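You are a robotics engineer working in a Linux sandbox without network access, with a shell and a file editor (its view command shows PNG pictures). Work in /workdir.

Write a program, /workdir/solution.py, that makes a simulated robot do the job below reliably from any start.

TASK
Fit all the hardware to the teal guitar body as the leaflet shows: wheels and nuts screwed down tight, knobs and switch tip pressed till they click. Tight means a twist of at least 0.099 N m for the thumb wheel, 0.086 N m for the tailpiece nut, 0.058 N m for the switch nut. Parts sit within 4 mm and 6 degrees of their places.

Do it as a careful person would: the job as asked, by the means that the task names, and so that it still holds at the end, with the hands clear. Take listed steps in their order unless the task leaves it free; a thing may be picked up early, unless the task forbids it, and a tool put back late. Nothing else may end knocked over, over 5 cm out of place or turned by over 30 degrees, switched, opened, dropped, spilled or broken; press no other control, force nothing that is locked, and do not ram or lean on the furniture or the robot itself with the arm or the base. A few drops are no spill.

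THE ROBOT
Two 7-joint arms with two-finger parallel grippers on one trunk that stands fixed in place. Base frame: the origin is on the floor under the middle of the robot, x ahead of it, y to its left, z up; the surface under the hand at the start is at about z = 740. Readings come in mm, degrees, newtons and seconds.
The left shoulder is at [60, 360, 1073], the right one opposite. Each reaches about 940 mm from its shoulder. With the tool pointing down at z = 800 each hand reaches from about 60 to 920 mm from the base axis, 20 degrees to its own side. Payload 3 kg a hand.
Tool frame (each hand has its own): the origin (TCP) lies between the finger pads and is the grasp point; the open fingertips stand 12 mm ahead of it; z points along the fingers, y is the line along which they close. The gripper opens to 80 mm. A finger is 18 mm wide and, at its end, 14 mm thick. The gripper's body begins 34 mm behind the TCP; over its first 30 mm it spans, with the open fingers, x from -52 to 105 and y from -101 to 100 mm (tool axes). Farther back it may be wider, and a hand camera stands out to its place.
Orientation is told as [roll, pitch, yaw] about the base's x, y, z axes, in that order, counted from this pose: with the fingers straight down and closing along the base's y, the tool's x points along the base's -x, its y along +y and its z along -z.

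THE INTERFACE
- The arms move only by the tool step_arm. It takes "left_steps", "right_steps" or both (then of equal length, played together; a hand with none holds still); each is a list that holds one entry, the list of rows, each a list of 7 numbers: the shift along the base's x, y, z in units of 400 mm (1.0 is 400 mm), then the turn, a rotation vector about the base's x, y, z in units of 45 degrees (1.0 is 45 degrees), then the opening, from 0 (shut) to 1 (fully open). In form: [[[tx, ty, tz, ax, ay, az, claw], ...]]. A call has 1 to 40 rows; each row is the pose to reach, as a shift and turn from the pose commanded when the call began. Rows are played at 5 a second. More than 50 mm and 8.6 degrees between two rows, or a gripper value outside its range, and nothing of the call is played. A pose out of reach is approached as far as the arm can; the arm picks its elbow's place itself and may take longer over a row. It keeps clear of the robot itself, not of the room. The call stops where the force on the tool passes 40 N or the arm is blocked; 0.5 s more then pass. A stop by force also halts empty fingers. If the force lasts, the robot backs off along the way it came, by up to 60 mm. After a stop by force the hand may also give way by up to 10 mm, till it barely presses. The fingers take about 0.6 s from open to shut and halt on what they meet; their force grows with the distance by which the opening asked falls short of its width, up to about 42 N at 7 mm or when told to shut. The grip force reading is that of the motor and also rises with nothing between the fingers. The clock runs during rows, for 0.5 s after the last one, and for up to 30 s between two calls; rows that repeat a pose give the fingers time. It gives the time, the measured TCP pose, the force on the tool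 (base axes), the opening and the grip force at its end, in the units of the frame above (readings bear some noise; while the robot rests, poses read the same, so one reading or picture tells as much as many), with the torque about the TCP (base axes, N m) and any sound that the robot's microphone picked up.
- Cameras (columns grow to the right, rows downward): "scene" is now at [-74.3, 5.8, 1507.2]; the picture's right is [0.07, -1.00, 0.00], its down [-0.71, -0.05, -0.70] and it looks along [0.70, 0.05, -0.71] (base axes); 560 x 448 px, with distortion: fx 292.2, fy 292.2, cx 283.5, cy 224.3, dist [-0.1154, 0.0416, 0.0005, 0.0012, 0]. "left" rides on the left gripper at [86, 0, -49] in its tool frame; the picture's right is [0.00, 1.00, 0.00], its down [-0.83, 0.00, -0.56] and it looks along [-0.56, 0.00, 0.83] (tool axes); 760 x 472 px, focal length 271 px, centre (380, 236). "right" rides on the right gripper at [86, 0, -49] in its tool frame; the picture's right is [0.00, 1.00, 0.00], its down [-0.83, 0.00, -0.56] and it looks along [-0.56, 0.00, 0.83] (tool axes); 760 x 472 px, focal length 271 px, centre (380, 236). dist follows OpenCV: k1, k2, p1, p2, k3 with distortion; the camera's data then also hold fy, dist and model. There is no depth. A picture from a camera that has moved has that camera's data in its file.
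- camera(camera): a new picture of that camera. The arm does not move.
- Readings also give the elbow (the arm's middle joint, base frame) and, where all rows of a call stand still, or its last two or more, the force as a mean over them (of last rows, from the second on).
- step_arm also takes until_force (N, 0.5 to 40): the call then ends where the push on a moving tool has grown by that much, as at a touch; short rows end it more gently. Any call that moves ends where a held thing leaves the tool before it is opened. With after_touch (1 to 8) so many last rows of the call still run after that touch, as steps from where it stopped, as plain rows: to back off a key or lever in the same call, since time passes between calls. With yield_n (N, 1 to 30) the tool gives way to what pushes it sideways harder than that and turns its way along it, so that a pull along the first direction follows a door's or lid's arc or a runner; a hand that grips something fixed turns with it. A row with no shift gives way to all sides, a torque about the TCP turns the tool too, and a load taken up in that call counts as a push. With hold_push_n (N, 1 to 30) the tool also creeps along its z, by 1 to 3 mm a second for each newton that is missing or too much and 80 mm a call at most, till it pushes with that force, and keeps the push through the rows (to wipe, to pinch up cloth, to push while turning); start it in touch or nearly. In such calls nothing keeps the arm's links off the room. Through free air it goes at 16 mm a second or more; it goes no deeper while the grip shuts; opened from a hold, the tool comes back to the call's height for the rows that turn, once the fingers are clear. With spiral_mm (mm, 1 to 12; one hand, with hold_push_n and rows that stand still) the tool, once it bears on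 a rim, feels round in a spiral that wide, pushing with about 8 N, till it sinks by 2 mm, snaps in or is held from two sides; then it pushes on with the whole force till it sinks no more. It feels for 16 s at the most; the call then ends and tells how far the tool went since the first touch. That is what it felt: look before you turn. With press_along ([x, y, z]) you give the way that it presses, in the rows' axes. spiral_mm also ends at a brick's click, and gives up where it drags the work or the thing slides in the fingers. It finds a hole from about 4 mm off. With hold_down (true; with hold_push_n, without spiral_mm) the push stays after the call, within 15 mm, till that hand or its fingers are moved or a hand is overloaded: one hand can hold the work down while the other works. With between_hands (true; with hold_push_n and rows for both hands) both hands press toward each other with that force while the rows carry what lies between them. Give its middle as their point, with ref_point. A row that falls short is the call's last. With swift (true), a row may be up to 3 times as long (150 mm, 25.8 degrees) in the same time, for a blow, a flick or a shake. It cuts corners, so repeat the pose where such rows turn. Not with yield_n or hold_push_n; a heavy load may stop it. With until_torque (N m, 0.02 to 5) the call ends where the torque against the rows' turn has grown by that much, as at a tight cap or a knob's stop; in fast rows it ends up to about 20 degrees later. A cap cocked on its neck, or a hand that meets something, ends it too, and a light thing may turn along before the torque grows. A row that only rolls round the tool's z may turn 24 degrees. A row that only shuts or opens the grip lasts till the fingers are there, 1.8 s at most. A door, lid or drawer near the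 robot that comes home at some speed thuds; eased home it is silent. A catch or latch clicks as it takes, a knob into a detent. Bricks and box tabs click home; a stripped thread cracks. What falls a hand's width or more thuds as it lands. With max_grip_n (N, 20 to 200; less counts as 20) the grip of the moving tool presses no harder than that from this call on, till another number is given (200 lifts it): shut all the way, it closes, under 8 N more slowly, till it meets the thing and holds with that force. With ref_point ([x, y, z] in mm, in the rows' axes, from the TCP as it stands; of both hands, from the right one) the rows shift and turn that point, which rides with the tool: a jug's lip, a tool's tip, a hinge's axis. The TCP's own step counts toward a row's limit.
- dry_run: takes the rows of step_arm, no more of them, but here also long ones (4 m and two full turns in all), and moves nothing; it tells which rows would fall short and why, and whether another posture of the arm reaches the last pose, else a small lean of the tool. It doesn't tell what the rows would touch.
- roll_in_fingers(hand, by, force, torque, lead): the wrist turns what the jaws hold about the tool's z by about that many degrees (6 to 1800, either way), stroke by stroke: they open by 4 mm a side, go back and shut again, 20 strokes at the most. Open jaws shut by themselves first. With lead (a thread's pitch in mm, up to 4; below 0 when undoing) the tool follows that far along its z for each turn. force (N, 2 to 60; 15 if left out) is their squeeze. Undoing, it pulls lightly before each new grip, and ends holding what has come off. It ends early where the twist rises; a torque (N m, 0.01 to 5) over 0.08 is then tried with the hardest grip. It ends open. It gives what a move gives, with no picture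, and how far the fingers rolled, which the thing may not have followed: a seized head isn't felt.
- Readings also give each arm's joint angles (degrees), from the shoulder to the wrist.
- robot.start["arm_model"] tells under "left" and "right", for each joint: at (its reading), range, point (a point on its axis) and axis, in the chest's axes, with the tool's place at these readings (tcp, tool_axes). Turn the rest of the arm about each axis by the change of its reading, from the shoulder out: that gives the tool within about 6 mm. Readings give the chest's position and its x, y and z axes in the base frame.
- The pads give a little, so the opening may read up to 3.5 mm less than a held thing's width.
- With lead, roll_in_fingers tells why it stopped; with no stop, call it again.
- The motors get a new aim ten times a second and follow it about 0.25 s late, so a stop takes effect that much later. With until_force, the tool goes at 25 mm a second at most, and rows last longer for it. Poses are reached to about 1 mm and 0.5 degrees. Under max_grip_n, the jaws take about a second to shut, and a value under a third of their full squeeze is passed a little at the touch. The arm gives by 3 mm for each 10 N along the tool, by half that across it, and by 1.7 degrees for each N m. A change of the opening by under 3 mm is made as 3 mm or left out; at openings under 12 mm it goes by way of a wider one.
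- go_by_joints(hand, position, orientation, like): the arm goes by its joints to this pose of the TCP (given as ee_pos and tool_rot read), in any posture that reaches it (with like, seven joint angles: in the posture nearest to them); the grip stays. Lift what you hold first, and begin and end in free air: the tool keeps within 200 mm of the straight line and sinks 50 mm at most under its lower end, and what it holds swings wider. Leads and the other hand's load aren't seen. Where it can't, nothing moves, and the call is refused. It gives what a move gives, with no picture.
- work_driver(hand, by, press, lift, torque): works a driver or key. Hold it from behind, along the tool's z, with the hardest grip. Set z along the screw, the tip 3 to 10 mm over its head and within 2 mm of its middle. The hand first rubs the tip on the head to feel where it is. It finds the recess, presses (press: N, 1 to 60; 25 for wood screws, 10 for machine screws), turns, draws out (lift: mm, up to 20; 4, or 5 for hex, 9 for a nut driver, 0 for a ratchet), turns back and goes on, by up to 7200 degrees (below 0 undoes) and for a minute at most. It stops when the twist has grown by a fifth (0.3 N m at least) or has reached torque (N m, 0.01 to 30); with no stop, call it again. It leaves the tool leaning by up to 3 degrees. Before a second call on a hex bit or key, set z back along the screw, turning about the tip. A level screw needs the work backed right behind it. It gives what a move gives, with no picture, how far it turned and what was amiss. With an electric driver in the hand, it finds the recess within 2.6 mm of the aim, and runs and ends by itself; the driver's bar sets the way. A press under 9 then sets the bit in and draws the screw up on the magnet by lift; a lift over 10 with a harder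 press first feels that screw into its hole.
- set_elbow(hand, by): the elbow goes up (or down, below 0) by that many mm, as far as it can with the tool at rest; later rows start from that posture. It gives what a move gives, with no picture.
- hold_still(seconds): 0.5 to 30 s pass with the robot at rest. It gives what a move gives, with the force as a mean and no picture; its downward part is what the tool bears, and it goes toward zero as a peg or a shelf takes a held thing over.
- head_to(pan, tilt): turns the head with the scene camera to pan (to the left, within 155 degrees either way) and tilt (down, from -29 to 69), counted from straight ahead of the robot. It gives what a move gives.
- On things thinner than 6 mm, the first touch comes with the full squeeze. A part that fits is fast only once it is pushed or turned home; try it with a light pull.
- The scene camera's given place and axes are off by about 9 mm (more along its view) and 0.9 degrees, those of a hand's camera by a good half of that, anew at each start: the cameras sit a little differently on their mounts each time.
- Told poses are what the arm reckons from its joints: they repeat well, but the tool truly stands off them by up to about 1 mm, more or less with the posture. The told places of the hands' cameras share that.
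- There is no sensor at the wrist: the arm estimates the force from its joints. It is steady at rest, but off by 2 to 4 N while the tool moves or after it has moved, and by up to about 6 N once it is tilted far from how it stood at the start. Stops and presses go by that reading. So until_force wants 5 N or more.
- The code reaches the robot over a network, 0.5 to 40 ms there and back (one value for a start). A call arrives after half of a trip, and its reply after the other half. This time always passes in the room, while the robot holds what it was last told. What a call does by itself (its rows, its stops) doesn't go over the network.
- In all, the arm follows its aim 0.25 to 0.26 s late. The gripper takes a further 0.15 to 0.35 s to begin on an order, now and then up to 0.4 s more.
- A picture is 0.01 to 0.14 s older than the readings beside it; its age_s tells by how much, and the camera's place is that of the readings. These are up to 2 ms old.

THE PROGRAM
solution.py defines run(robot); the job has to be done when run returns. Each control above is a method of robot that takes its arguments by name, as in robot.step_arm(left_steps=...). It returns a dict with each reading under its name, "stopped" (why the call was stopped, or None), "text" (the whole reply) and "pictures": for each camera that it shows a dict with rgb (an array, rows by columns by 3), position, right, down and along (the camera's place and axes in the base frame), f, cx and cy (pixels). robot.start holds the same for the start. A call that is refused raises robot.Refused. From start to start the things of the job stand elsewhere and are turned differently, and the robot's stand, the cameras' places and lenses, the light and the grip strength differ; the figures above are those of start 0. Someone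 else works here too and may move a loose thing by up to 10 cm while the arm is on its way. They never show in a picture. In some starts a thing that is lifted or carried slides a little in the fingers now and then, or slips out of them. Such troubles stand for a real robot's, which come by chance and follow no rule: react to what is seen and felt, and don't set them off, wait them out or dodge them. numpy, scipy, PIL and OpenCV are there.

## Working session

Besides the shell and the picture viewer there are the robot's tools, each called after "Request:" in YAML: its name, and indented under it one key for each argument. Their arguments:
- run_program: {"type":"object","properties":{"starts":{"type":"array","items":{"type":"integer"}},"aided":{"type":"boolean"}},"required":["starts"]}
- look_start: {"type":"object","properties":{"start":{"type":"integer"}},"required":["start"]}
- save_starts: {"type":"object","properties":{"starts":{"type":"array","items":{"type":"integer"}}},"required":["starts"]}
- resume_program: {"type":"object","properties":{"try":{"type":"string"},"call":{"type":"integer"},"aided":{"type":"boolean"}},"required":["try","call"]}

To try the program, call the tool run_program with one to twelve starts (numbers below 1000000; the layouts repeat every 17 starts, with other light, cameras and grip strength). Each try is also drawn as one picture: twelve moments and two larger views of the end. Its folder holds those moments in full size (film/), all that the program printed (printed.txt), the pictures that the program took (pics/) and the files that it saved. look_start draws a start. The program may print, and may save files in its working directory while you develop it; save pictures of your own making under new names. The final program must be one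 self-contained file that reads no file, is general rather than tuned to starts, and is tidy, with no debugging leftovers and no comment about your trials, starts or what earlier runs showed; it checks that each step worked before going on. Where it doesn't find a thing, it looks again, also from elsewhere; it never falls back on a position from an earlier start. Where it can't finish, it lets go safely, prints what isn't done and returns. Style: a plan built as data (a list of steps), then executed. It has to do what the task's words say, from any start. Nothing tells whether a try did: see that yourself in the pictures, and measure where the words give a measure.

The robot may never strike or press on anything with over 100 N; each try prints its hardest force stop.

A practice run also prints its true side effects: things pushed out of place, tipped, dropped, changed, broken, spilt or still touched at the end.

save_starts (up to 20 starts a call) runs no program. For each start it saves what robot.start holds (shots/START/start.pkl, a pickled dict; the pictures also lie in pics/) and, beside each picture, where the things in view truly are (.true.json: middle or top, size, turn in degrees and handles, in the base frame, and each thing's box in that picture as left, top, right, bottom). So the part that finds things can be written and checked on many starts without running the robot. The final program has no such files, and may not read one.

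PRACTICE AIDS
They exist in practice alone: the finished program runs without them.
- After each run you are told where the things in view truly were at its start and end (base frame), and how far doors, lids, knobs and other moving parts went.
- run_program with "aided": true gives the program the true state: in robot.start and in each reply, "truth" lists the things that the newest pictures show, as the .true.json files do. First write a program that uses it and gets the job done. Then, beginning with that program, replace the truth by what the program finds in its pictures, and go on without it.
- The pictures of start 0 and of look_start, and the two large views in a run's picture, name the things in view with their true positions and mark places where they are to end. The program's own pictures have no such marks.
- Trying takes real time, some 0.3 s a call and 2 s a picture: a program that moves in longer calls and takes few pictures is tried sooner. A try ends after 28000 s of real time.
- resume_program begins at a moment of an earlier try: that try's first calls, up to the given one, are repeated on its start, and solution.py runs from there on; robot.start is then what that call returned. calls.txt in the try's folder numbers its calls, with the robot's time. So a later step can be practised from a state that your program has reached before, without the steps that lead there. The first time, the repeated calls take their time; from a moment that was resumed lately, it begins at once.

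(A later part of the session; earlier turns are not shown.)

Request:
run_program:
  starts: [35,36,37,38,39,40,41,42,43,44,45,46]
  aided: true

```text
start 35: the program ran to its end; ended at 2818 s after 1840 calls; force stops 1, the hardest at 41 N; side effects: none; picture: runs/028_start35/film.png
truly, at the start (base frame, mm): guitar body middle [653.0, 75.0, 775.0], turned -87.0 degrees; gold pickup middle [535.0, 333.0, 755.0], turned -172.0 degrees; pickup ring middle [633.0, 384.0, 744.0], turned 140.0 degrees; black pickup middle [684.0, 543.0, 755.0], turned -55.0 degrees; pickup ring middle [727.0, 439.0, 744.0], turned -4.0 degrees; guitar bridge middle [833.0, 491.0, 747.0], turned -142.0 degrees; tailpiece middle [925.0, 437.0, 746.0], turned -7.0 degrees; switch ring middle [595.0, -329.0, 759.0], turned -119.0 degrees; thumb wheel middle [655.0, -215.0, 744.0], turned -124.0 degrees; tailpiece nut middle [695.0, -296.0, 745.0], turned 150.0 degrees; thumb wheel middle [685.0, -168.0, 744.0], turned -98.0 degrees; tailpiece nut middle [508.0, -284.0, 745.0], turned 171.0 degrees; cream knob middle [751.0, -278.0, 748.0], turned -29.0 degrees; cream knob middle [902.0, -243.0, 748.0], turned -82.0 degrees; black knob middle [799.0, -270.0, 748.0], turned 5.0 degrees; black knob middle [567.0, -192.0, 748.0], turned 171.0 degrees
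truly, at the end (base frame, mm): guitar body middle [652.0, 75.0, 775.0], turned -87.0 degrees; gold pickup middle [657.0, -1.0, 781.0], turned -86.0 degrees; pickup ring middle [657.0, -1.0, 786.0], turned 93.0 degrees; black pickup middle [652.0, 80.0, 781.0], turned -87.0 degrees; pickup ring middle [653.0, 80.0, 786.0], turned -87.0 degrees; guitar bridge middle [649.0, 135.0, 800.0], turned -87.0 degrees; tailpiece middle [762.0, 321.0, 749.0], turned 72.0 degrees; switch ring middle [746.0, -40.0, 783.0], turned -11.0 degrees; thumb wheel middle [686.0, 137.0, 789.0], turned 74.0 degrees; tailpiece nut middle [687.0, 189.0, 802.0], turned -155.0 degrees; thumb wheel middle [612.0, 133.0, 789.0], turned -151.0 degrees; tailpiece nut middle [605.0, 185.0, 802.0], turned 113.0 degrees; cream knob middle [555.0, 108.0, 793.0], turned -42.0 degrees; cream knob middle [558.0, 186.0, 793.0], turned -139.0 degrees; black knob middle [523.0, 150.0, 793.0], turned -4.0 degrees; black knob middle [544.0, 225.0, 793.0], turned 112.0 degrees
[184] tailpiece: the tailpiece has left the fingers; looking again
[332] tailpiece: no tailpiece is in sight; looking again
[496] tailpiece: no tailpiece is in sight; looking again
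[659] tailpiece: no tailpiece is in sight; looking again
[811] tailpiece: no tailpiece is in sight; looking again
[996] tailpiece: no tailpiece is in sight; looking again
[996] FAILED the tailpiece could not be fitted
[1361] bridge: the bridge has left the fingers; looking again
[1473] tailpiece nut: the tailpiece nut has left the fingers; looking again
[1911] pickup ring: the pickup ring has left the fingers; looking again
[1987] pickup ring: the pickup ring has left the fingers; looking again
[2278] switch tip: the switch tip has left the fingers; looking again
[2529] switch tip: the switch tip did not click; looking again
[2818] Not done: tailpiece

start 36: the program ran to its end; ended at 2720 s after 1738 calls; force stops 0; side effects: none; picture: runs/028_start36/film.png
truly, at the start (base frame, mm): guitar body middle [459.0, -15.0, 775.0], turned -90.0 degrees; gold pickup middle [410.0, 268.0, 755.0], turned 178.0 degrees; pickup ring middle [497.0, 422.0, 744.0], turned -26.0 degrees; black pickup middle [352.0, 410.0, 755.0], turned 42.0 degrees; pickup ring middle [635.0, 397.0, 744.0], turned -161.0 degrees; guitar bridge middle [739.0, 208.0, 747.0], turned -18.0 degrees; tailpiece middle [590.0, 280.0, 746.0], turned 129.0 degrees; switch ring middle [383.0, -282.0, 759.0], turned -66.0 degrees; thumb wheel middle [279.0, -95.0, 744.0], turned -26.0 degrees; tailpiece nut middle [519.0, -341.0, 745.0], turned -180.0 degrees; thumb wheel middle [577.0, -327.0, 744.0], turned 6.0 degrees; tailpiece nut middle [389.0, -339.0, 745.0], turned -11.0 degrees; cream knob middle [447.0, -462.0, 748.0], turned 131.0 degrees; cream knob middle [450.0, -273.0, 748.0], turned -87.0 degrees; black knob middle [470.0, -337.0, 748.0], turned 56.0 degrees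; black knob middle [456.0, -391.0, 748.0], turned -22.0 degrees
truly, at the end (base frame, mm): guitar body middle [459.0, -15.0, 775.0], turned -90.0 degrees; gold pickup middle [459.0, -92.0, 781.0], turned 89.0 degrees; pickup ring middle [460.0, -92.0, 786.0], turned -90.0 degrees; black pickup middle [459.0, -10.0, 781.0], turned 90.0 degrees; pickup ring middle [460.0, -11.0, 786.0], turned -90.0 degrees; guitar bridge middle [583.0, 252.0, 747.0], turned 150.0 degrees; tailpiece middle [460.0, 97.0, 791.0], turned 90.0 degrees; switch ring middle [546.0, -136.0, 783.0], turned 24.0 degrees; thumb wheel middle [423.0, 44.0, 789.0], turned -117.0 degrees; tailpiece nut middle [419.0, 96.0, 802.0], turned 127.0 degrees; thumb wheel middle [497.0, 44.0, 789.0], turned -127.0 degrees; tailpiece nut middle [501.0, 96.0, 802.0], turned 142.0 degrees; cream knob middle [364.0, 23.0, 793.0], turned 131.0 degrees; cream knob middle [372.0, 101.0, 793.0], turned -141.0 degrees; black knob middle [360.0, 141.0, 793.0], turned 25.0 degrees; black knob middle [335.0, 67.0, 793.0], turned -24.0 degrees
[476] bridge: the fingers did not get hold of the bridge; looking again
[533] bridge: the bridge has left the fingers; looking again
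[806] bridge: the bridge does not go in; looking again
[1062] bridge: the bridge does not go in; looking again
[1320] bridge: the bridge does not go in; looking again
[1612] bridge: the bridge does not go in; looking again
[1612] FAILED the bridge could not be fitted
[1802] tailpiece nut: the tailpiece nut has left the fingers; looking again
[2020] gold pickup: the gold pickup has left the fingers; looking again
[2495] cream knob: the cream knob has left the fingers; looking again
[2720] Not done: bridge

start 37: the program ran to its end; ended at 1642 s after 1052 calls; force stops 0; side effects: none; picture: runs/028_start37/film.png
truly, at the start (base frame, mm): guitar body middle [497.0, -20.0, 775.0], turned -91.0 degrees; gold pickup middle [421.0, 233.0, 755.0], turned -155.0 degrees; pickup ring middle [523.0, 454.0, 744.0], turned -2.0 degrees; black pickup middle [343.0, 373.0, 755.0], turned 61.0 degrees; pickup ring middle [470.0, 352.0, 744.0], turned -74.0 degrees; guitar bridge middle [687.0, 244.0, 747.0], turned -68.0 degrees; tailpiece middle [671.0, 340.0, 746.0], turned 52.0 degrees; switch ring middle [430.0, -417.0, 759.0], turned -80.0 degrees; thumb wheel middle [726.0, -463.0, 744.0], turned 95.0 degrees; tailpiece nut middle [559.0, -433.0, 745.0], turned -154.0 degrees; thumb wheel middle [352.0, -335.0, 744.0], turned -75.0 degrees; tailpiece nut middle [604.0, -379.0, 745.0], turned -18.0 degrees; cream knob middle [416.0, -267.0, 748.0], turned -99.0 degrees; cream knob middle [363.0, -401.0, 748.0], turned -24.0 degrees; black knob middle [526.0, -297.0, 748.0], turned 83.0 degrees; black knob middle [712.0, -347.0, 748.0], turned -19.0 degrees
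truly, at the end (base frame, mm): guitar body middle [495.0, -20.0, 775.0], turned -91.0 degrees; gold pickup middle [496.0, -96.0, 781.0], turned -91.0 degrees; pickup ring middle [496.0, -96.0, 786.0], turned -91.0 degrees; black pickup middle [497.0, -15.0, 781.0], turned 89.0 degrees; pickup ring middle [497.0, -15.0, 786.0], turned -90.0 degrees; guitar bridge middle [498.0, 39.0, 800.0], turned -90.0 degrees; tailpiece middle [498.0, 92.0, 791.0], turned 89.0 degrees; switch ring middle [580.0, -141.0, 783.0], turned 38.0 degrees; thumb wheel middle [534.0, 39.0, 789.0], turned -41.0 degrees; tailpiece nut middle [457.0, 92.0, 802.0], turned -178.0 degrees; thumb wheel middle [460.0, 40.0, 789.0], turned 155.0 degrees; tailpiece nut middle [539.0, 91.0, 802.0], turned -164.0 degrees; cream knob middle [401.0, 19.0, 793.0], turned -130.0 degrees; cream knob middle [410.0, 97.0, 793.0], turned -55.0 degrees; black knob middle [398.0, 137.0, 793.0], turned 75.0 degrees; black knob middle [372.0, 63.0, 793.0], turned -65.0 degrees
[131] tailpiece: the tailpiece has left the fingers; looking again
[368] thumb wheel: the thumb wheel has left the fingers; looking again
[1080] switch nut: the switch nut has left the fingers; looking again
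[1527] black knob: the black knob has left the fingers; looking again
[1642] All the hardware is fitted.

start 38: the program ran to its end; ended at 2273 s after 1523 calls; force stops 2, the hardest at 40 N; side effects: none; picture: runs/028_start38/film.png
truly, at the start (base frame, mm): guitar body middle [495.0, 6.0, 775.0], turned -84.0 degrees; gold pickup middle [557.0, 365.0, 755.0], turned 154.0 degrees; pickup ring middle [385.0, 276.0, 744.0], turned 93.0 degrees; black pickup middle [405.0, 350.0, 755.0], turned -92.0 degrees; pickup ring middle [434.0, 481.0, 744.0], turned -106.0 degrees; guitar bridge middle [773.0, 388.0, 747.0], turned 43.0 degrees; tailpiece middle [782.0, 163.0, 746.0], turned 107.0 degrees; switch ring middle [405.0, -399.0, 759.0], turned -79.0 degrees; thumb wheel middle [494.0, -247.0, 744.0], turned -55.0 degrees; tailpiece nut middle [382.0, -281.0, 745.0], turned -139.0 degrees; thumb wheel middle [539.0, -422.0, 744.0], turned 138.0 degrees; tailpiece nut middle [447.0, -285.0, 745.0], turned 139.0 degrees; cream knob middle [476.0, -377.0, 748.0], turned -112.0 degrees; cream knob middle [618.0, -384.0, 748.0], turned 16.0 degrees; black knob middle [555.0, -327.0, 748.0], turned 90.0 degrees; black knob middle [615.0, -254.0, 748.0], turned 81.0 degrees
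truly, at the end (base frame, mm): guitar body middle [495.0, 5.0, 775.0], turned -84.0 degrees; gold pickup middle [503.0, -72.0, 781.0], turned 97.0 degrees; pickup ring middle [495.0, 9.0, 786.0], turned 96.0 degrees; black pickup middle [494.0, 9.0, 781.0], turned -84.0 degrees; pickup ring middle [504.0, -71.0, 786.0], turned -84.0 degrees; guitar bridge middle [490.0, 65.0, 800.0], turned 97.0 degrees; tailpiece middle [483.0, 116.0, 791.0], turned 97.0 degrees; switch ring middle [595.0, -106.0, 783.0], turned 31.0 degrees; thumb wheel middle [452.0, 60.0, 789.0], turned -110.0 degrees; tailpiece nut middle [443.0, 112.0, 802.0], turned 144.0 degrees; thumb wheel middle [526.0, 69.0, 789.0], turned -6.0 degrees; tailpiece nut middle [524.0, 121.0, 802.0], turned 85.0 degrees; cream knob middle [395.0, 110.0, 793.0], turned 139.0 degrees; cream knob middle [396.0, 32.0, 793.0], turned 7.0 degrees; black knob middle [362.0, 73.0, 793.0], turned 81.0 degrees; black knob middle [379.0, 149.0, 793.0], turned 44.0 degrees
[130] tailpiece: the tailpiece has left the fingers; looking again
[218] tailpiece: the tailpiece has left the fingers; looking again
[669] bridge: the bridge has left the fingers; looking again
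[745] tailpiece nut: the tailpiece nut has left the fingers; looking again
[949] tailpiece nut: the tailpiece nut has left the fingers; looking again
[1151] black pickup: the black pickup has left the fingers; looking again
[1614] switch tip: the switch tip has left the fingers; looking again
[1779] cream knob: the cream knob has left the fingers; looking again
[2273] All the hardware is fitted.

start 39: the program ran to its end; ended at 1805 s after 1139 calls; force stops 0; side effects: none; picture: runs/028_start39/film.png
truly, at the start (base frame, mm): guitar body middle [462.0, -63.0, 775.0], turned -88.0 degrees; gold pickup middle [326.0, 305.0, 755.0], turned -27.0 degrees; pickup ring middle [580.0, 403.0, 744.0], turned -11.0 degrees; black pickup middle [415.0, 202.0, 755.0], turned -1.0 degrees; pickup ring middle [464.0, 321.0, 744.0], turned 92.0 degrees; guitar bridge middle [679.0, 197.0, 747.0], turned 144.0 degrees; tailpiece middle [602.0, 222.0, 746.0], turned 1.0 degrees; switch ring middle [359.0, -366.0, 759.0], turned -112.0 degrees; thumb wheel middle [279.0, -168.0, 744.0], turned -179.0 degrees; tailpiece nut middle [498.0, -309.0, 745.0], turned -37.0 degrees; thumb wheel middle [505.0, -401.0, 744.0], turned -144.0 degrees; tailpiece nut middle [456.0, -372.0, 745.0], turned 156.0 degrees; cream knob middle [295.0, -384.0, 748.0], turned -135.0 degrees; cream knob middle [711.0, -509.0, 748.0], turned 102.0 degrees; black knob middle [624.0, -503.0, 748.0], turned 160.0 degrees; black knob middle [397.0, -300.0, 748.0], turned -57.0 degrees
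truly, at the end (base frame, mm): guitar body middle [461.0, -65.0, 775.0], turned -88.0 degrees; gold pickup middle [464.0, -141.0, 781.0], turned -89.0 degrees; pickup ring middle [464.0, -141.0, 786.0], turned -89.0 degrees; black pickup middle [461.0, -60.0, 781.0], turned 92.0 degrees; pickup ring middle [462.0, -59.0, 786.0], turned 92.0 degrees; guitar bridge middle [460.0, -4.0, 800.0], turned 91.0 degrees; tailpiece middle [459.0, 47.0, 791.0], turned 92.0 degrees; switch ring middle [552.0, -182.0, 783.0], turned 92.0 degrees; thumb wheel middle [423.0, -6.0, 789.0], turned 93.0 degrees; tailpiece nut middle [500.0, 48.0, 802.0], turned -92.0 degrees; thumb wheel middle [497.0, -4.0, 789.0], turned 165.0 degrees; tailpiece nut middle [418.0, 46.0, 802.0], turned 102.0 degrees; cream knob middle [370.0, 49.0, 793.0], turned -179.0 degrees; cream knob middle [365.0, -30.0, 793.0], turned 105.0 degrees; black knob middle [357.0, 88.0, 793.0], turned 120.0 degrees; black knob middle [334.0, 13.0, 793.0], turned -29.0 degrees
[163] thumb wheel: the thumb wheel has left the fingers; looking again
[905] gold pickup: the gold pickup has left the fingers; looking again
[1096] switch ring: the switch ring has left the fingers; looking again
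[1505] black knob: the black knob has left the fingers; looking again
[1591] black knob: the black knob does not go in; looking again
[1805] All the hardware is fitted.

start 40: the program ran to its end; ended at 2326 s after 1598 calls; force stops 1, the hardest at 40 N; side effects: none; picture: runs/028_start40/film.png
truly, at the start (base frame, mm): guitar body middle [478.0, -62.0, 775.0], turned -91.0 degrees; gold pickup middle [395.0, 270.0, 755.0], turned 12.0 degrees; pickup ring middle [454.0, 359.0, 744.0], turned 90.0 degrees; black pickup middle [322.0, 393.0, 755.0], turned -76.0 degrees; pickup ring middle [638.0, 287.0, 744.0], turned 142.0 degrees; guitar bridge middle [521.0, 233.0, 747.0], turned 127.0 degrees; tailpiece middle [753.0, 271.0, 746.0], turned -108.0 degrees; switch ring middle [376.0, -453.0, 759.0], turned -73.0 degrees; thumb wheel middle [477.0, -303.0, 744.0], turned 18.0 degrees; tailpiece nut middle [338.0, -311.0, 745.0], turned 111.0 degrees; thumb wheel middle [328.0, -513.0, 744.0], turned 4.0 degrees; tailpiece nut middle [268.0, -101.0, 745.0], turned 128.0 degrees; cream knob middle [286.0, -203.0, 748.0], turned 92.0 degrees; cream knob middle [452.0, -416.0, 748.0], turned -104.0 degrees; black knob middle [345.0, -368.0, 748.0], turned -64.0 degrees; black knob middle [673.0, -420.0, 748.0], turned -40.0 degrees
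truly, at the end (base frame, mm): guitar body middle [478.0, -63.0, 775.0], turned -91.0 degrees; gold pickup middle [477.0, -140.0, 781.0], turned 89.0 degrees; pickup ring middle [478.0, -140.0, 786.0], turned 89.0 degrees; black pickup middle [479.0, -58.0, 781.0], turned -91.0 degrees; pickup ring middle [479.0, -58.0, 786.0], turned 89.0 degrees; guitar bridge middle [480.0, -3.0, 800.0], turned 89.0 degrees; tailpiece middle [482.0, 48.0, 791.0], turned -91.0 degrees; switch ring middle [563.0, -185.0, 783.0], turned 45.0 degrees; thumb wheel middle [517.0, -4.0, 789.0], turned -144.0 degrees; tailpiece nut middle [522.0, 48.0, 802.0], turned 77.0 degrees; thumb wheel middle [443.0, -3.0, 789.0], turned -8.0 degrees; tailpiece nut middle [440.0, 50.0, 802.0], turned 16.0 degrees; cream knob middle [360.0, -31.0, 790.0], turned 42.0 degrees; cream knob middle [384.0, -23.0, 793.0], turned -105.0 degrees; black knob middle [356.0, 21.0, 793.0], turned -81.0 degrees; black knob middle [382.0, 95.0, 793.0], turned 7.0 degrees
[524] tailpiece nut: the tailpiece nut has left the fingers; looking again
[1012] pickup ring: the pickup ring has left the fingers; looking again
[1176] switch nut: the switch nut has left the fingers; looking again
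[1506] cream knob: the cream knob has left the fingers; looking again
[1707] cream knob: no cream knob is in sight; looking again
[1817] cream knob: no cream knob is in sight; looking again
[1928] cream knob: no cream knob is in sight; looking again
[2117] cream knob: no cream knob is in sight; looking again
[2224] cream knob: no cream knob is in sight; looking again
[2224] FAILED the cream knob could not be fitted
[2326] Not done: cream knob

start 41: the program ran to its end; ended at 2165 s after 1355 calls; force stops 0; side effects: none; picture: runs/028_start41/film.png
truly, at the start (base frame, mm): guitar body middle [565.0, -18.0, 775.0], turned -90.0 degrees; gold pickup middle [427.0, 273.0, 755.0], turned 110.0 degrees; pickup ring middle [707.0, 370.0, 744.0], turned 87.0 degrees; black pickup middle [573.0, 395.0, 755.0], turned 4.0 degrees; pickup ring middle [435.0, 429.0, 744.0], turned 99.0 degrees; guitar bridge middle [592.0, 238.0, 747.0], turned 48.0 degrees; tailpiece middle [769.0, 274.0, 746.0], turned 158.0 degrees; switch ring middle [569.0, -323.0, 759.0], turned -99.0 degrees; thumb wheel middle [456.0, -364.0, 744.0], turned 19.0 degrees; tailpiece nut middle [628.0, -292.0, 745.0], turned -121.0 degrees; thumb wheel middle [387.0, -422.0, 744.0], turned -19.0 degrees; tailpiece nut middle [466.0, -246.0, 745.0], turned 122.0 degrees; cream knob middle [505.0, -410.0, 748.0], turned -173.0 degrees; cream knob middle [480.0, -471.0, 748.0], turned -114.0 degrees; black knob middle [412.0, -268.0, 748.0], turned -20.0 degrees; black knob middle [642.0, -450.0, 748.0], turned 74.0 degrees
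truly, at the end (base frame, mm): guitar body middle [564.0, -17.0, 775.0], turned -90.0 degrees; gold pickup middle [565.0, -95.0, 781.0], turned 90.0 degrees; pickup ring middle [565.0, -94.0, 786.0], turned 90.0 degrees; black pickup middle [565.0, -13.0, 781.0], turned 90.0 degrees; pickup ring middle [565.0, -13.0, 786.0], turned 90.0 degrees; guitar bridge middle [564.0, 41.0, 800.0], turned 90.0 degrees; tailpiece middle [565.0, 95.0, 791.0], turned 90.0 degrees; switch ring middle [651.0, -138.0, 783.0], turned 5.0 degrees; thumb wheel middle [602.0, 42.0, 789.0], turned -132.0 degrees; tailpiece nut middle [524.0, 94.0, 802.0], turned -29.0 degrees; thumb wheel middle [528.0, 42.0, 789.0], turned -50.0 degrees; tailpiece nut middle [606.0, 94.0, 802.0], turned 48.0 degrees; cream knob middle [469.0, 20.0, 793.0], turned 172.0 degrees; cream knob middle [477.0, 98.0, 793.0], turned -144.0 degrees; black knob middle [465.0, 138.0, 793.0], turned -72.0 degrees; black knob middle [440.0, 64.0, 793.0], turned 76.0 degrees
[131] tailpiece: the tailpiece has left the fingers; looking again
[699] tailpiece nut: the tailpiece nut has left the fingers; looking again
[862] tailpiece nut: the tailpiece nut does not take its thread; looking again
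[1039] tailpiece nut: the tailpiece nut has left the fingers; looking again
[1240] black pickup: the black pickup has left the fingers; looking again
[1657] switch tip: the switch tip has left the fingers; looking again
[1844] switch tip: the switch tip has left the fingers; looking again
[2165] All the hardware is fitted.

start 42: the program ran to its end; ended at 1867 s after 1268 calls; force stops 0; side effects: none; picture: runs/028_start42/film.png
truly, at the start (base frame, mm): guitar body middle [439.0, -26.0, 775.0], turned -92.0 degrees; gold pickup middle [748.0, 284.0, 755.0], turned 106.0 degrees; pickup ring middle [710.0, 172.0, 744.0], turned -54.0 degrees; black pickup middle [319.0, 340.0, 755.0], turned -170.0 degrees; pickup ring middle [388.0, 230.0, 744.0], turned -81.0 degrees; guitar bridge middle [502.0, 226.0, 747.0], turned -86.0 degrees; tailpiece middle [593.0, 247.0, 746.0], turned -179.0 degrees; switch ring middle [382.0, -470.0, 759.0], turned -88.0 degrees; thumb wheel middle [344.0, -278.0, 744.0], turned -70.0 degrees; tailpiece nut middle [639.0, -408.0, 745.0], turned -68.0 degrees; thumb wheel middle [584.0, -473.0, 744.0], turned -122.0 degrees; tailpiece nut middle [368.0, -371.0, 745.0], turned -164.0 degrees; cream knob middle [447.0, -460.0, 748.0], turned -141.0 degrees; cream knob middle [649.0, -477.0, 748.0], turned 84.0 degrees; black knob middle [560.0, -290.0, 748.0], turned -83.0 degrees; black knob middle [507.0, -480.0, 748.0], turned -174.0 degrees
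truly, at the end (base frame, mm): guitar body middle [439.0, -27.0, 775.0], turned -92.0 degrees; gold pickup middle [436.0, -104.0, 781.0], turned 87.0 degrees; pickup ring middle [440.0, -22.0, 786.0], turned -93.0 degrees; black pickup middle [440.0, -22.0, 781.0], turned 87.0 degrees; pickup ring middle [437.0, -104.0, 786.0], turned -92.0 degrees; guitar bridge middle [443.0, 33.0, 800.0], turned -92.0 degrees; tailpiece middle [445.0, 85.0, 791.0], turned -92.0 degrees; switch ring middle [521.0, -151.0, 783.0], turned 27.0 degrees; thumb wheel middle [405.0, 34.0, 789.0], turned 151.0 degrees; tailpiece nut middle [485.0, 83.0, 802.0], turned -134.0 degrees; thumb wheel middle [479.0, 31.0, 789.0], turned 119.0 degrees; tailpiece nut middle [403.0, 86.0, 802.0], turned 151.0 degrees; cream knob middle [345.0, 14.0, 793.0], turned -144.0 degrees; cream knob middle [356.0, 92.0, 793.0], turned 49.0 degrees; black knob middle [346.0, 132.0, 793.0], turned -129.0 degrees; black knob middle [318.0, 59.0, 793.0], turned -174.0 degrees
[152] thumb wheel: the thumb wheel has left the fingers; looking again
[389] thumb wheel: the thumb wheel has left the fingers; looking again
[641] bridge: the bridge has left the fingers; looking again
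[1190] switch nut: the switch nut has left the fingers; looking again
[1450] cream knob: the cream knob has left the fingers; looking again
[1867] All the hardware is fitted.

start 43: the program ran to its end; ended at 2489 s after 1622 calls; force stops 0; side effects: gb pickup0 on the floor; picture: runs/028_start43/film.png
truly, at the start (base frame, mm): guitar body middle [551.0, 7.0, 775.0], turned -85.0 degrees; gold pickup middle [463.0, 392.0, 755.0], turned 29.0 degrees; pickup ring middle [617.0, 263.0, 744.0], turned -91.0 degrees; black pickup middle [420.0, 251.0, 755.0], turned 89.0 degrees; pickup ring middle [599.0, 440.0, 744.0], turned 42.0 degrees; guitar bridge middle [769.0, 415.0, 747.0], turned -38.0 degrees; tailpiece middle [700.0, 396.0, 746.0], turned -4.0 degrees; switch ring middle [625.0, -338.0, 759.0], turned -108.0 degrees; thumb wheel middle [540.0, -352.0, 744.0], turned 126.0 degrees; tailpiece nut middle [698.0, -441.0, 745.0], turned 137.0 degrees; thumb wheel middle [476.0, -305.0, 744.0], turned -42.0 degrees; tailpiece nut middle [465.0, -415.0, 745.0], turned -147.0 degrees; cream knob middle [458.0, -357.0, 748.0], turned 69.0 degrees; cream knob middle [481.0, -234.0, 748.0], turned 175.0 degrees; black knob middle [647.0, -405.0, 748.0], turned 170.0 degrees; black knob middle [559.0, -287.0, 748.0], turned 101.0 degrees
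truly, at the end (base frame, mm): guitar body middle [550.0, 7.0, 775.0], turned -85.0 degrees; gold pickup middle [188.0, 187.0, 19.0], turned -94.0 degrees; pickup ring middle [558.0, -70.0, 786.0], turned -85.0 degrees; black pickup middle [550.0, 11.0, 781.0], turned 95.0 degrees; pickup ring middle [550.0, 12.0, 786.0], turned 95.0 degrees; guitar bridge middle [546.0, 66.0, 800.0], turned -85.0 degrees; tailpiece middle [541.0, 118.0, 791.0], turned -85.0 degrees; switch ring middle [647.0, -107.0, 783.0], turned 31.0 degrees; thumb wheel middle [583.0, 69.0, 789.0], turned -33.0 degrees; tailpiece nut middle [501.0, 115.0, 802.0], turned 37.0 degrees; thumb wheel middle [509.0, 63.0, 789.0], turned -95.0 degrees; tailpiece nut middle [582.0, 122.0, 802.0], turned 174.0 degrees; cream knob middle [452.0, 36.0, 793.0], turned 58.0 degrees; cream knob middle [454.0, 115.0, 793.0], turned 123.0 degrees; black knob middle [420.0, 78.0, 793.0], turned 177.0 degrees; black knob middle [438.0, 153.0, 793.0], turned 18.0 degrees
[511] tailpiece nut: the tailpiece nut has left the fingers; looking again
[890] gold pickup: the gold pickup has left the fingers; looking again
[1017] gold pickup: the gold pickup has left the fingers; looking again
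[1160] gold pickup: no gold pickup is in sight; looking again
[1386] gold pickup: no gold pickup is in sight; looking again
[1543] gold pickup: no gold pickup is in sight; looking again
[1672] gold pickup: no gold pickup is in sight; looking again
[1672] FAILED the gold pickup could not be fitted
[1697] pickup ring: the pickup ring has left the fingers; looking again
[1822] switch ring: the switch ring has left the fingers; looking again
[2050] switch tip: the switch tip has left the fingers; looking again
[2366] black knob: the black knob has left the fingers; looking again
[2489] Not done: gold pickup

start 44: the program ran to its end; ended at 1708 s after 1079 calls; force stops 0; side effects: none; picture: runs/028_start44/film.png
truly, at the start (base frame, mm): guitar body middle [559.0, -17.0, 775.0], turned -90.0 degrees; gold pickup middle [442.0, 300.0, 755.0], turned 116.0 degrees; pickup ring middle [681.0, 258.0, 744.0], turned -102.0 degrees; black pickup middle [569.0, 252.0, 755.0], turned 81.0 degrees; pickup ring middle [619.0, 444.0, 744.0], turned -10.0 degrees; guitar bridge middle [799.0, 171.0, 747.0], turned 119.0 degrees; tailpiece middle [778.0, 273.0, 746.0], turned 175.0 degrees; switch ring middle [541.0, -279.0, 759.0], turned -65.0 degrees; thumb wheel middle [430.0, -407.0, 744.0], turned 168.0 degrees; tailpiece nut middle [648.0, -286.0, 745.0], turned 156.0 degrees; thumb wheel middle [380.0, -32.0, 744.0], turned 85.0 degrees; tailpiece nut middle [814.0, -365.0, 745.0], turned -23.0 degrees; cream knob middle [534.0, -440.0, 748.0], turned -17.0 degrees; cream knob middle [620.0, -390.0, 748.0], turned -164.0 degrees; black knob middle [672.0, -451.0, 748.0], turned -101.0 degrees; black knob middle [413.0, -265.0, 748.0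], turned 59.0 degrees
truly, at the end (base frame, mm): guitar body middle [559.0, -17.0, 775.0], turned -90.0 degrees; gold pickup middle [442.0, 300.0, 755.0], turned 116.0 degrees; pickup ring middle [681.0, 258.0, 744.0], turned -102.0 degrees; black pickup middle [569.0, 252.0, 755.0], turned 81.0 degrees; pickup ring middle [619.0, 444.0, 744.0], turned -10.0 degrees; guitar bridge middle [560.0, 43.0, 797.0], turned 90.0 degrees; tailpiece middle [561.0, 95.0, 791.0], turned -90.0 degrees; switch ring middle [541.0, -279.0, 759.0], turned -65.0 degrees; thumb wheel middle [523.0, 43.0, 789.0], turned -95.0 degrees; tailpiece nut middle [648.0, -286.0, 745.0], turned 156.0 degrees; thumb wheel middle [460.0, 228.0, 744.0], turned -144.0 degrees; tailpiece nut middle [814.0, -365.0, 745.0], turned -23.0 degrees; cream knob middle [534.0, -440.0, 748.0], turned -17.0 degrees; cream knob middle [620.0, -390.0, 748.0], turned -164.0 degrees; black knob middle [672.0, -451.0, 748.0], turned -101.0 degrees; black knob middle [413.0, -265.0, 748.0], turned 59.0 degrees
[170] thumb wheel: the thumb wheel has left the fingers; looking again
[243] thumb wheel: the fingers did not get hold of the thumb wheel; looking again
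[307] thumb wheel: the fingers did not get hold of the thumb wheel; looking again
[369] thumb wheel: the fingers did not get hold of the thumb wheel; looking again
[440] thumb wheel: the fingers did not get hold of the thumb wheel; looking again
[560] thumb wheel: the thumb wheel has left the fingers; looking again
[560] FAILED the thumb wheel could not be fitted
[954] bridge: the bridge is not seated; looking again
[1081] bridge: the bridge is not seated; looking again
[1171] bridge: the bridge does not go in; looking again
[1292] bridge: the bridge is not seated; looking again
[1380] bridge: the bridge does not go in; looking again
[1495] bridge: the bridge is not seated; looking again
[1583] bridge: the bridge does not go in; looking again
[1704] bridge: the bridge is not seated; looking again
[1704] Stopping: the bridge could not be fitted.
[1708] Not done: thumb wheel, bridge, tailpiece nut, tailpiece nut, black pickup, gold pickup, pickup ring, pickup ring, switch ring, switch nut, switch tip, cream knob, cream knob, black knob, black knob

start 45: the program ran to its end; ended at 1976 s after 1202 calls; force stops 0; side effects: none; picture: runs/028_start45/film.png
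truly, at the start (base frame, mm): guitar body middle [665.0, 82.0, 775.0], turned -90.0 degrees; gold pickup middle [604.0, 338.0, 755.0], turned -75.0 degrees; pickup ring middle [734.0, 351.0, 744.0], turned 80.0 degrees; black pickup middle [609.0, 508.0, 755.0], turned 159.0 degrees; pickup ring middle [523.0, 456.0, 744.0], turned 164.0 degrees; guitar bridge middle [679.0, 420.0, 747.0], turned 87.0 degrees; tailpiece middle [818.0, 442.0, 746.0], turned -124.0 degrees; switch ring middle [611.0, -304.0, 759.0], turned -104.0 degrees; thumb wheel middle [637.0, -364.0, 744.0], turned 18.0 degrees; tailpiece nut middle [594.0, -238.0, 745.0], turned -152.0 degrees; thumb wheel middle [675.0, -232.0, 744.0], turned 18.0 degrees; tailpiece nut middle [647.0, -148.0, 745.0], turned -125.0 degrees; cream knob middle [728.0, -154.0, 748.0], turned 60.0 degrees; cream knob middle [541.0, -259.0, 748.0], turned 38.0 degrees; black knob middle [569.0, -150.0, 748.0], turned -179.0 degrees; black knob middle [491.0, -301.0, 748.0], turned 111.0 degrees
truly, at the end (base frame, mm): guitar body middle [661.0, 77.0, 775.0], turned -89.0 degrees; gold pickup middle [662.0, 0.0, 781.0], turned -89.0 degrees; pickup ring middle [662.0, 81.0, 786.0], turned 90.0 degrees; black pickup middle [662.0, 81.0, 781.0], turned 91.0 degrees; pickup ring middle [663.0, 0.0, 786.0], turned 91.0 degrees; guitar bridge middle [661.0, 137.0, 800.0], turned 91.0 degrees; tailpiece middle [662.0, 189.0, 791.0], turned -89.0 degrees; switch ring middle [750.0, -43.0, 783.0], turned 1.0 degrees; tailpiece nut middle [604.0, -97.0, 745.0], turned 180.0 degrees; tailpiece nut middle [702.0, 189.0, 802.0], turned 128.0 degrees; cream knob middle [566.0, 113.0, 793.0], turned 30.0 degrees; cream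 knob middle [573.0, 191.0, 793.0], turned -21.0 degrees; black knob middle [560.0, 231.0, 793.0], turned 120.0 degrees; black knob middle [536.0, 157.0, 793.0], turned 83.0 degrees; switch nut middle [750.0, -43.0, 788.0], turned -132.0 degrees; switch tip middle [750.0, -43.0, 809.0], turned -75.0 degrees
[529] bridge: the bridge has left the fingers; looking again
[862] tailpiece nut: the tailpiece nut has left the fingers; looking again
[932] tailpiece nut: the fingers met something beside the tailpiece nut; looking again
[1076] tailpiece nut: the fingers met something beside the tailpiece nut; looking again
[1144] tailpiece nut: the fingers met something beside the tailpiece nut; looking again
[1225] tailpiece nut: the fingers met something beside the tailpiece nut; looking again
[1283] tailpiece nut: the fingers did not get hold of the tailpiece nut; looking again
[1283] FAILED the tailpiece nut could not be fitted
[1355] pickup ring: the pickup ring has left the fingers; looking again
[1528] switch nut: the switch nut has left the fingers; looking again
[1976] Not done: tailpiece nut

start 46: the program ran to its end; ended at 2439 s after 1643 calls; force stops 0; side effects: none; picture: runs/028_start46/film.png
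truly, at the start (base frame, mm): guitar body middle [574.0, -2.0, 775.0], turned -93.0 degrees; gold pickup middle [474.0, 449.0, 755.0], turned -87.0 degrees; pickup ring middle [717.0, 394.0, 744.0], turned -29.0 degrees; black pickup middle [451.0, 375.0, 755.0], turned -85.0 degrees; pickup ring middle [574.0, 305.0, 744.0], turned -16.0 degrees; guitar bridge middle [828.0, 237.0, 747.0], turned -37.0 degrees; tailpiece middle [841.0, 323.0, 746.0], turned 91.0 degrees; switch ring middle [579.0, -373.0, 759.0], turned -78.0 degrees; thumb wheel middle [382.0, -25.0, 744.0], turned -137.0 degrees; tailpiece nut middle [635.0, -363.0, 745.0], turned 91.0 degrees; thumb wheel middle [401.0, -266.0, 744.0], turned 121.0 degrees; tailpiece nut middle [556.0, -284.0, 745.0], turned 114.0 degrees; cream knob middle [473.0, -383.0, 748.0], turned 35.0 degrees; cream knob middle [748.0, -411.0, 748.0], turned 12.0 degrees; black knob middle [521.0, -424.0, 748.0], turned 3.0 degrees; black knob middle [450.0, -243.0, 748.0], turned -156.0 degrees
truly, at the end (base frame, mm): guitar body middle [573.0, -3.0, 775.0], turned -93.0 degrees; gold pickup middle [570.0, -80.0, 781.0], turned -93.0 degrees; pickup ring middle [574.0, 2.0, 786.0], turned -93.0 degrees; black pickup middle [574.0, 2.0, 781.0], turned -92.0 degrees; pickup ring middle [570.0, -80.0, 786.0], turned -93.0 degrees; guitar bridge middle [577.0, 57.0, 800.0], turned 88.0 degrees; tailpiece middle [580.0, 109.0, 791.0], turned 87.0 degrees; switch ring middle [654.0, -128.0, 783.0], turned 24.0 degrees; thumb wheel middle [540.0, 59.0, 789.0], turned 130.0 degrees; tailpiece nut middle [538.0, 111.0, 802.0], turned 29.0 degrees; thumb wheel middle [614.0, 55.0, 789.0], turned -47.0 degrees; tailpiece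 nut middle [620.0, 107.0, 802.0], turned -45.0 degrees; cream knob middle [480.0, 40.0, 793.0], turned -24.0 degrees; cream knob middle [492.0, 117.0, 793.0], turned -20.0 degrees; black knob middle [482.0, 158.0, 793.0], turned -9.0 degrees; black knob middle [453.0, 85.0, 793.0], turned 179.0 degrees
[128] tailpiece: the tailpiece has left the fingers; looking again
[876] black pickup: the black pickup has left the fingers; looking again
[1329] black pickup: the black pickup could not be picked up; looking again
[1463] black pickup: no black pickup is in sight; looking again
[2009] cream knob: the cream knob has left the fingers; looking again
[2342] black knob: the black knob has left the fingers; looking again
[2439] All the hardware is fitted.
```

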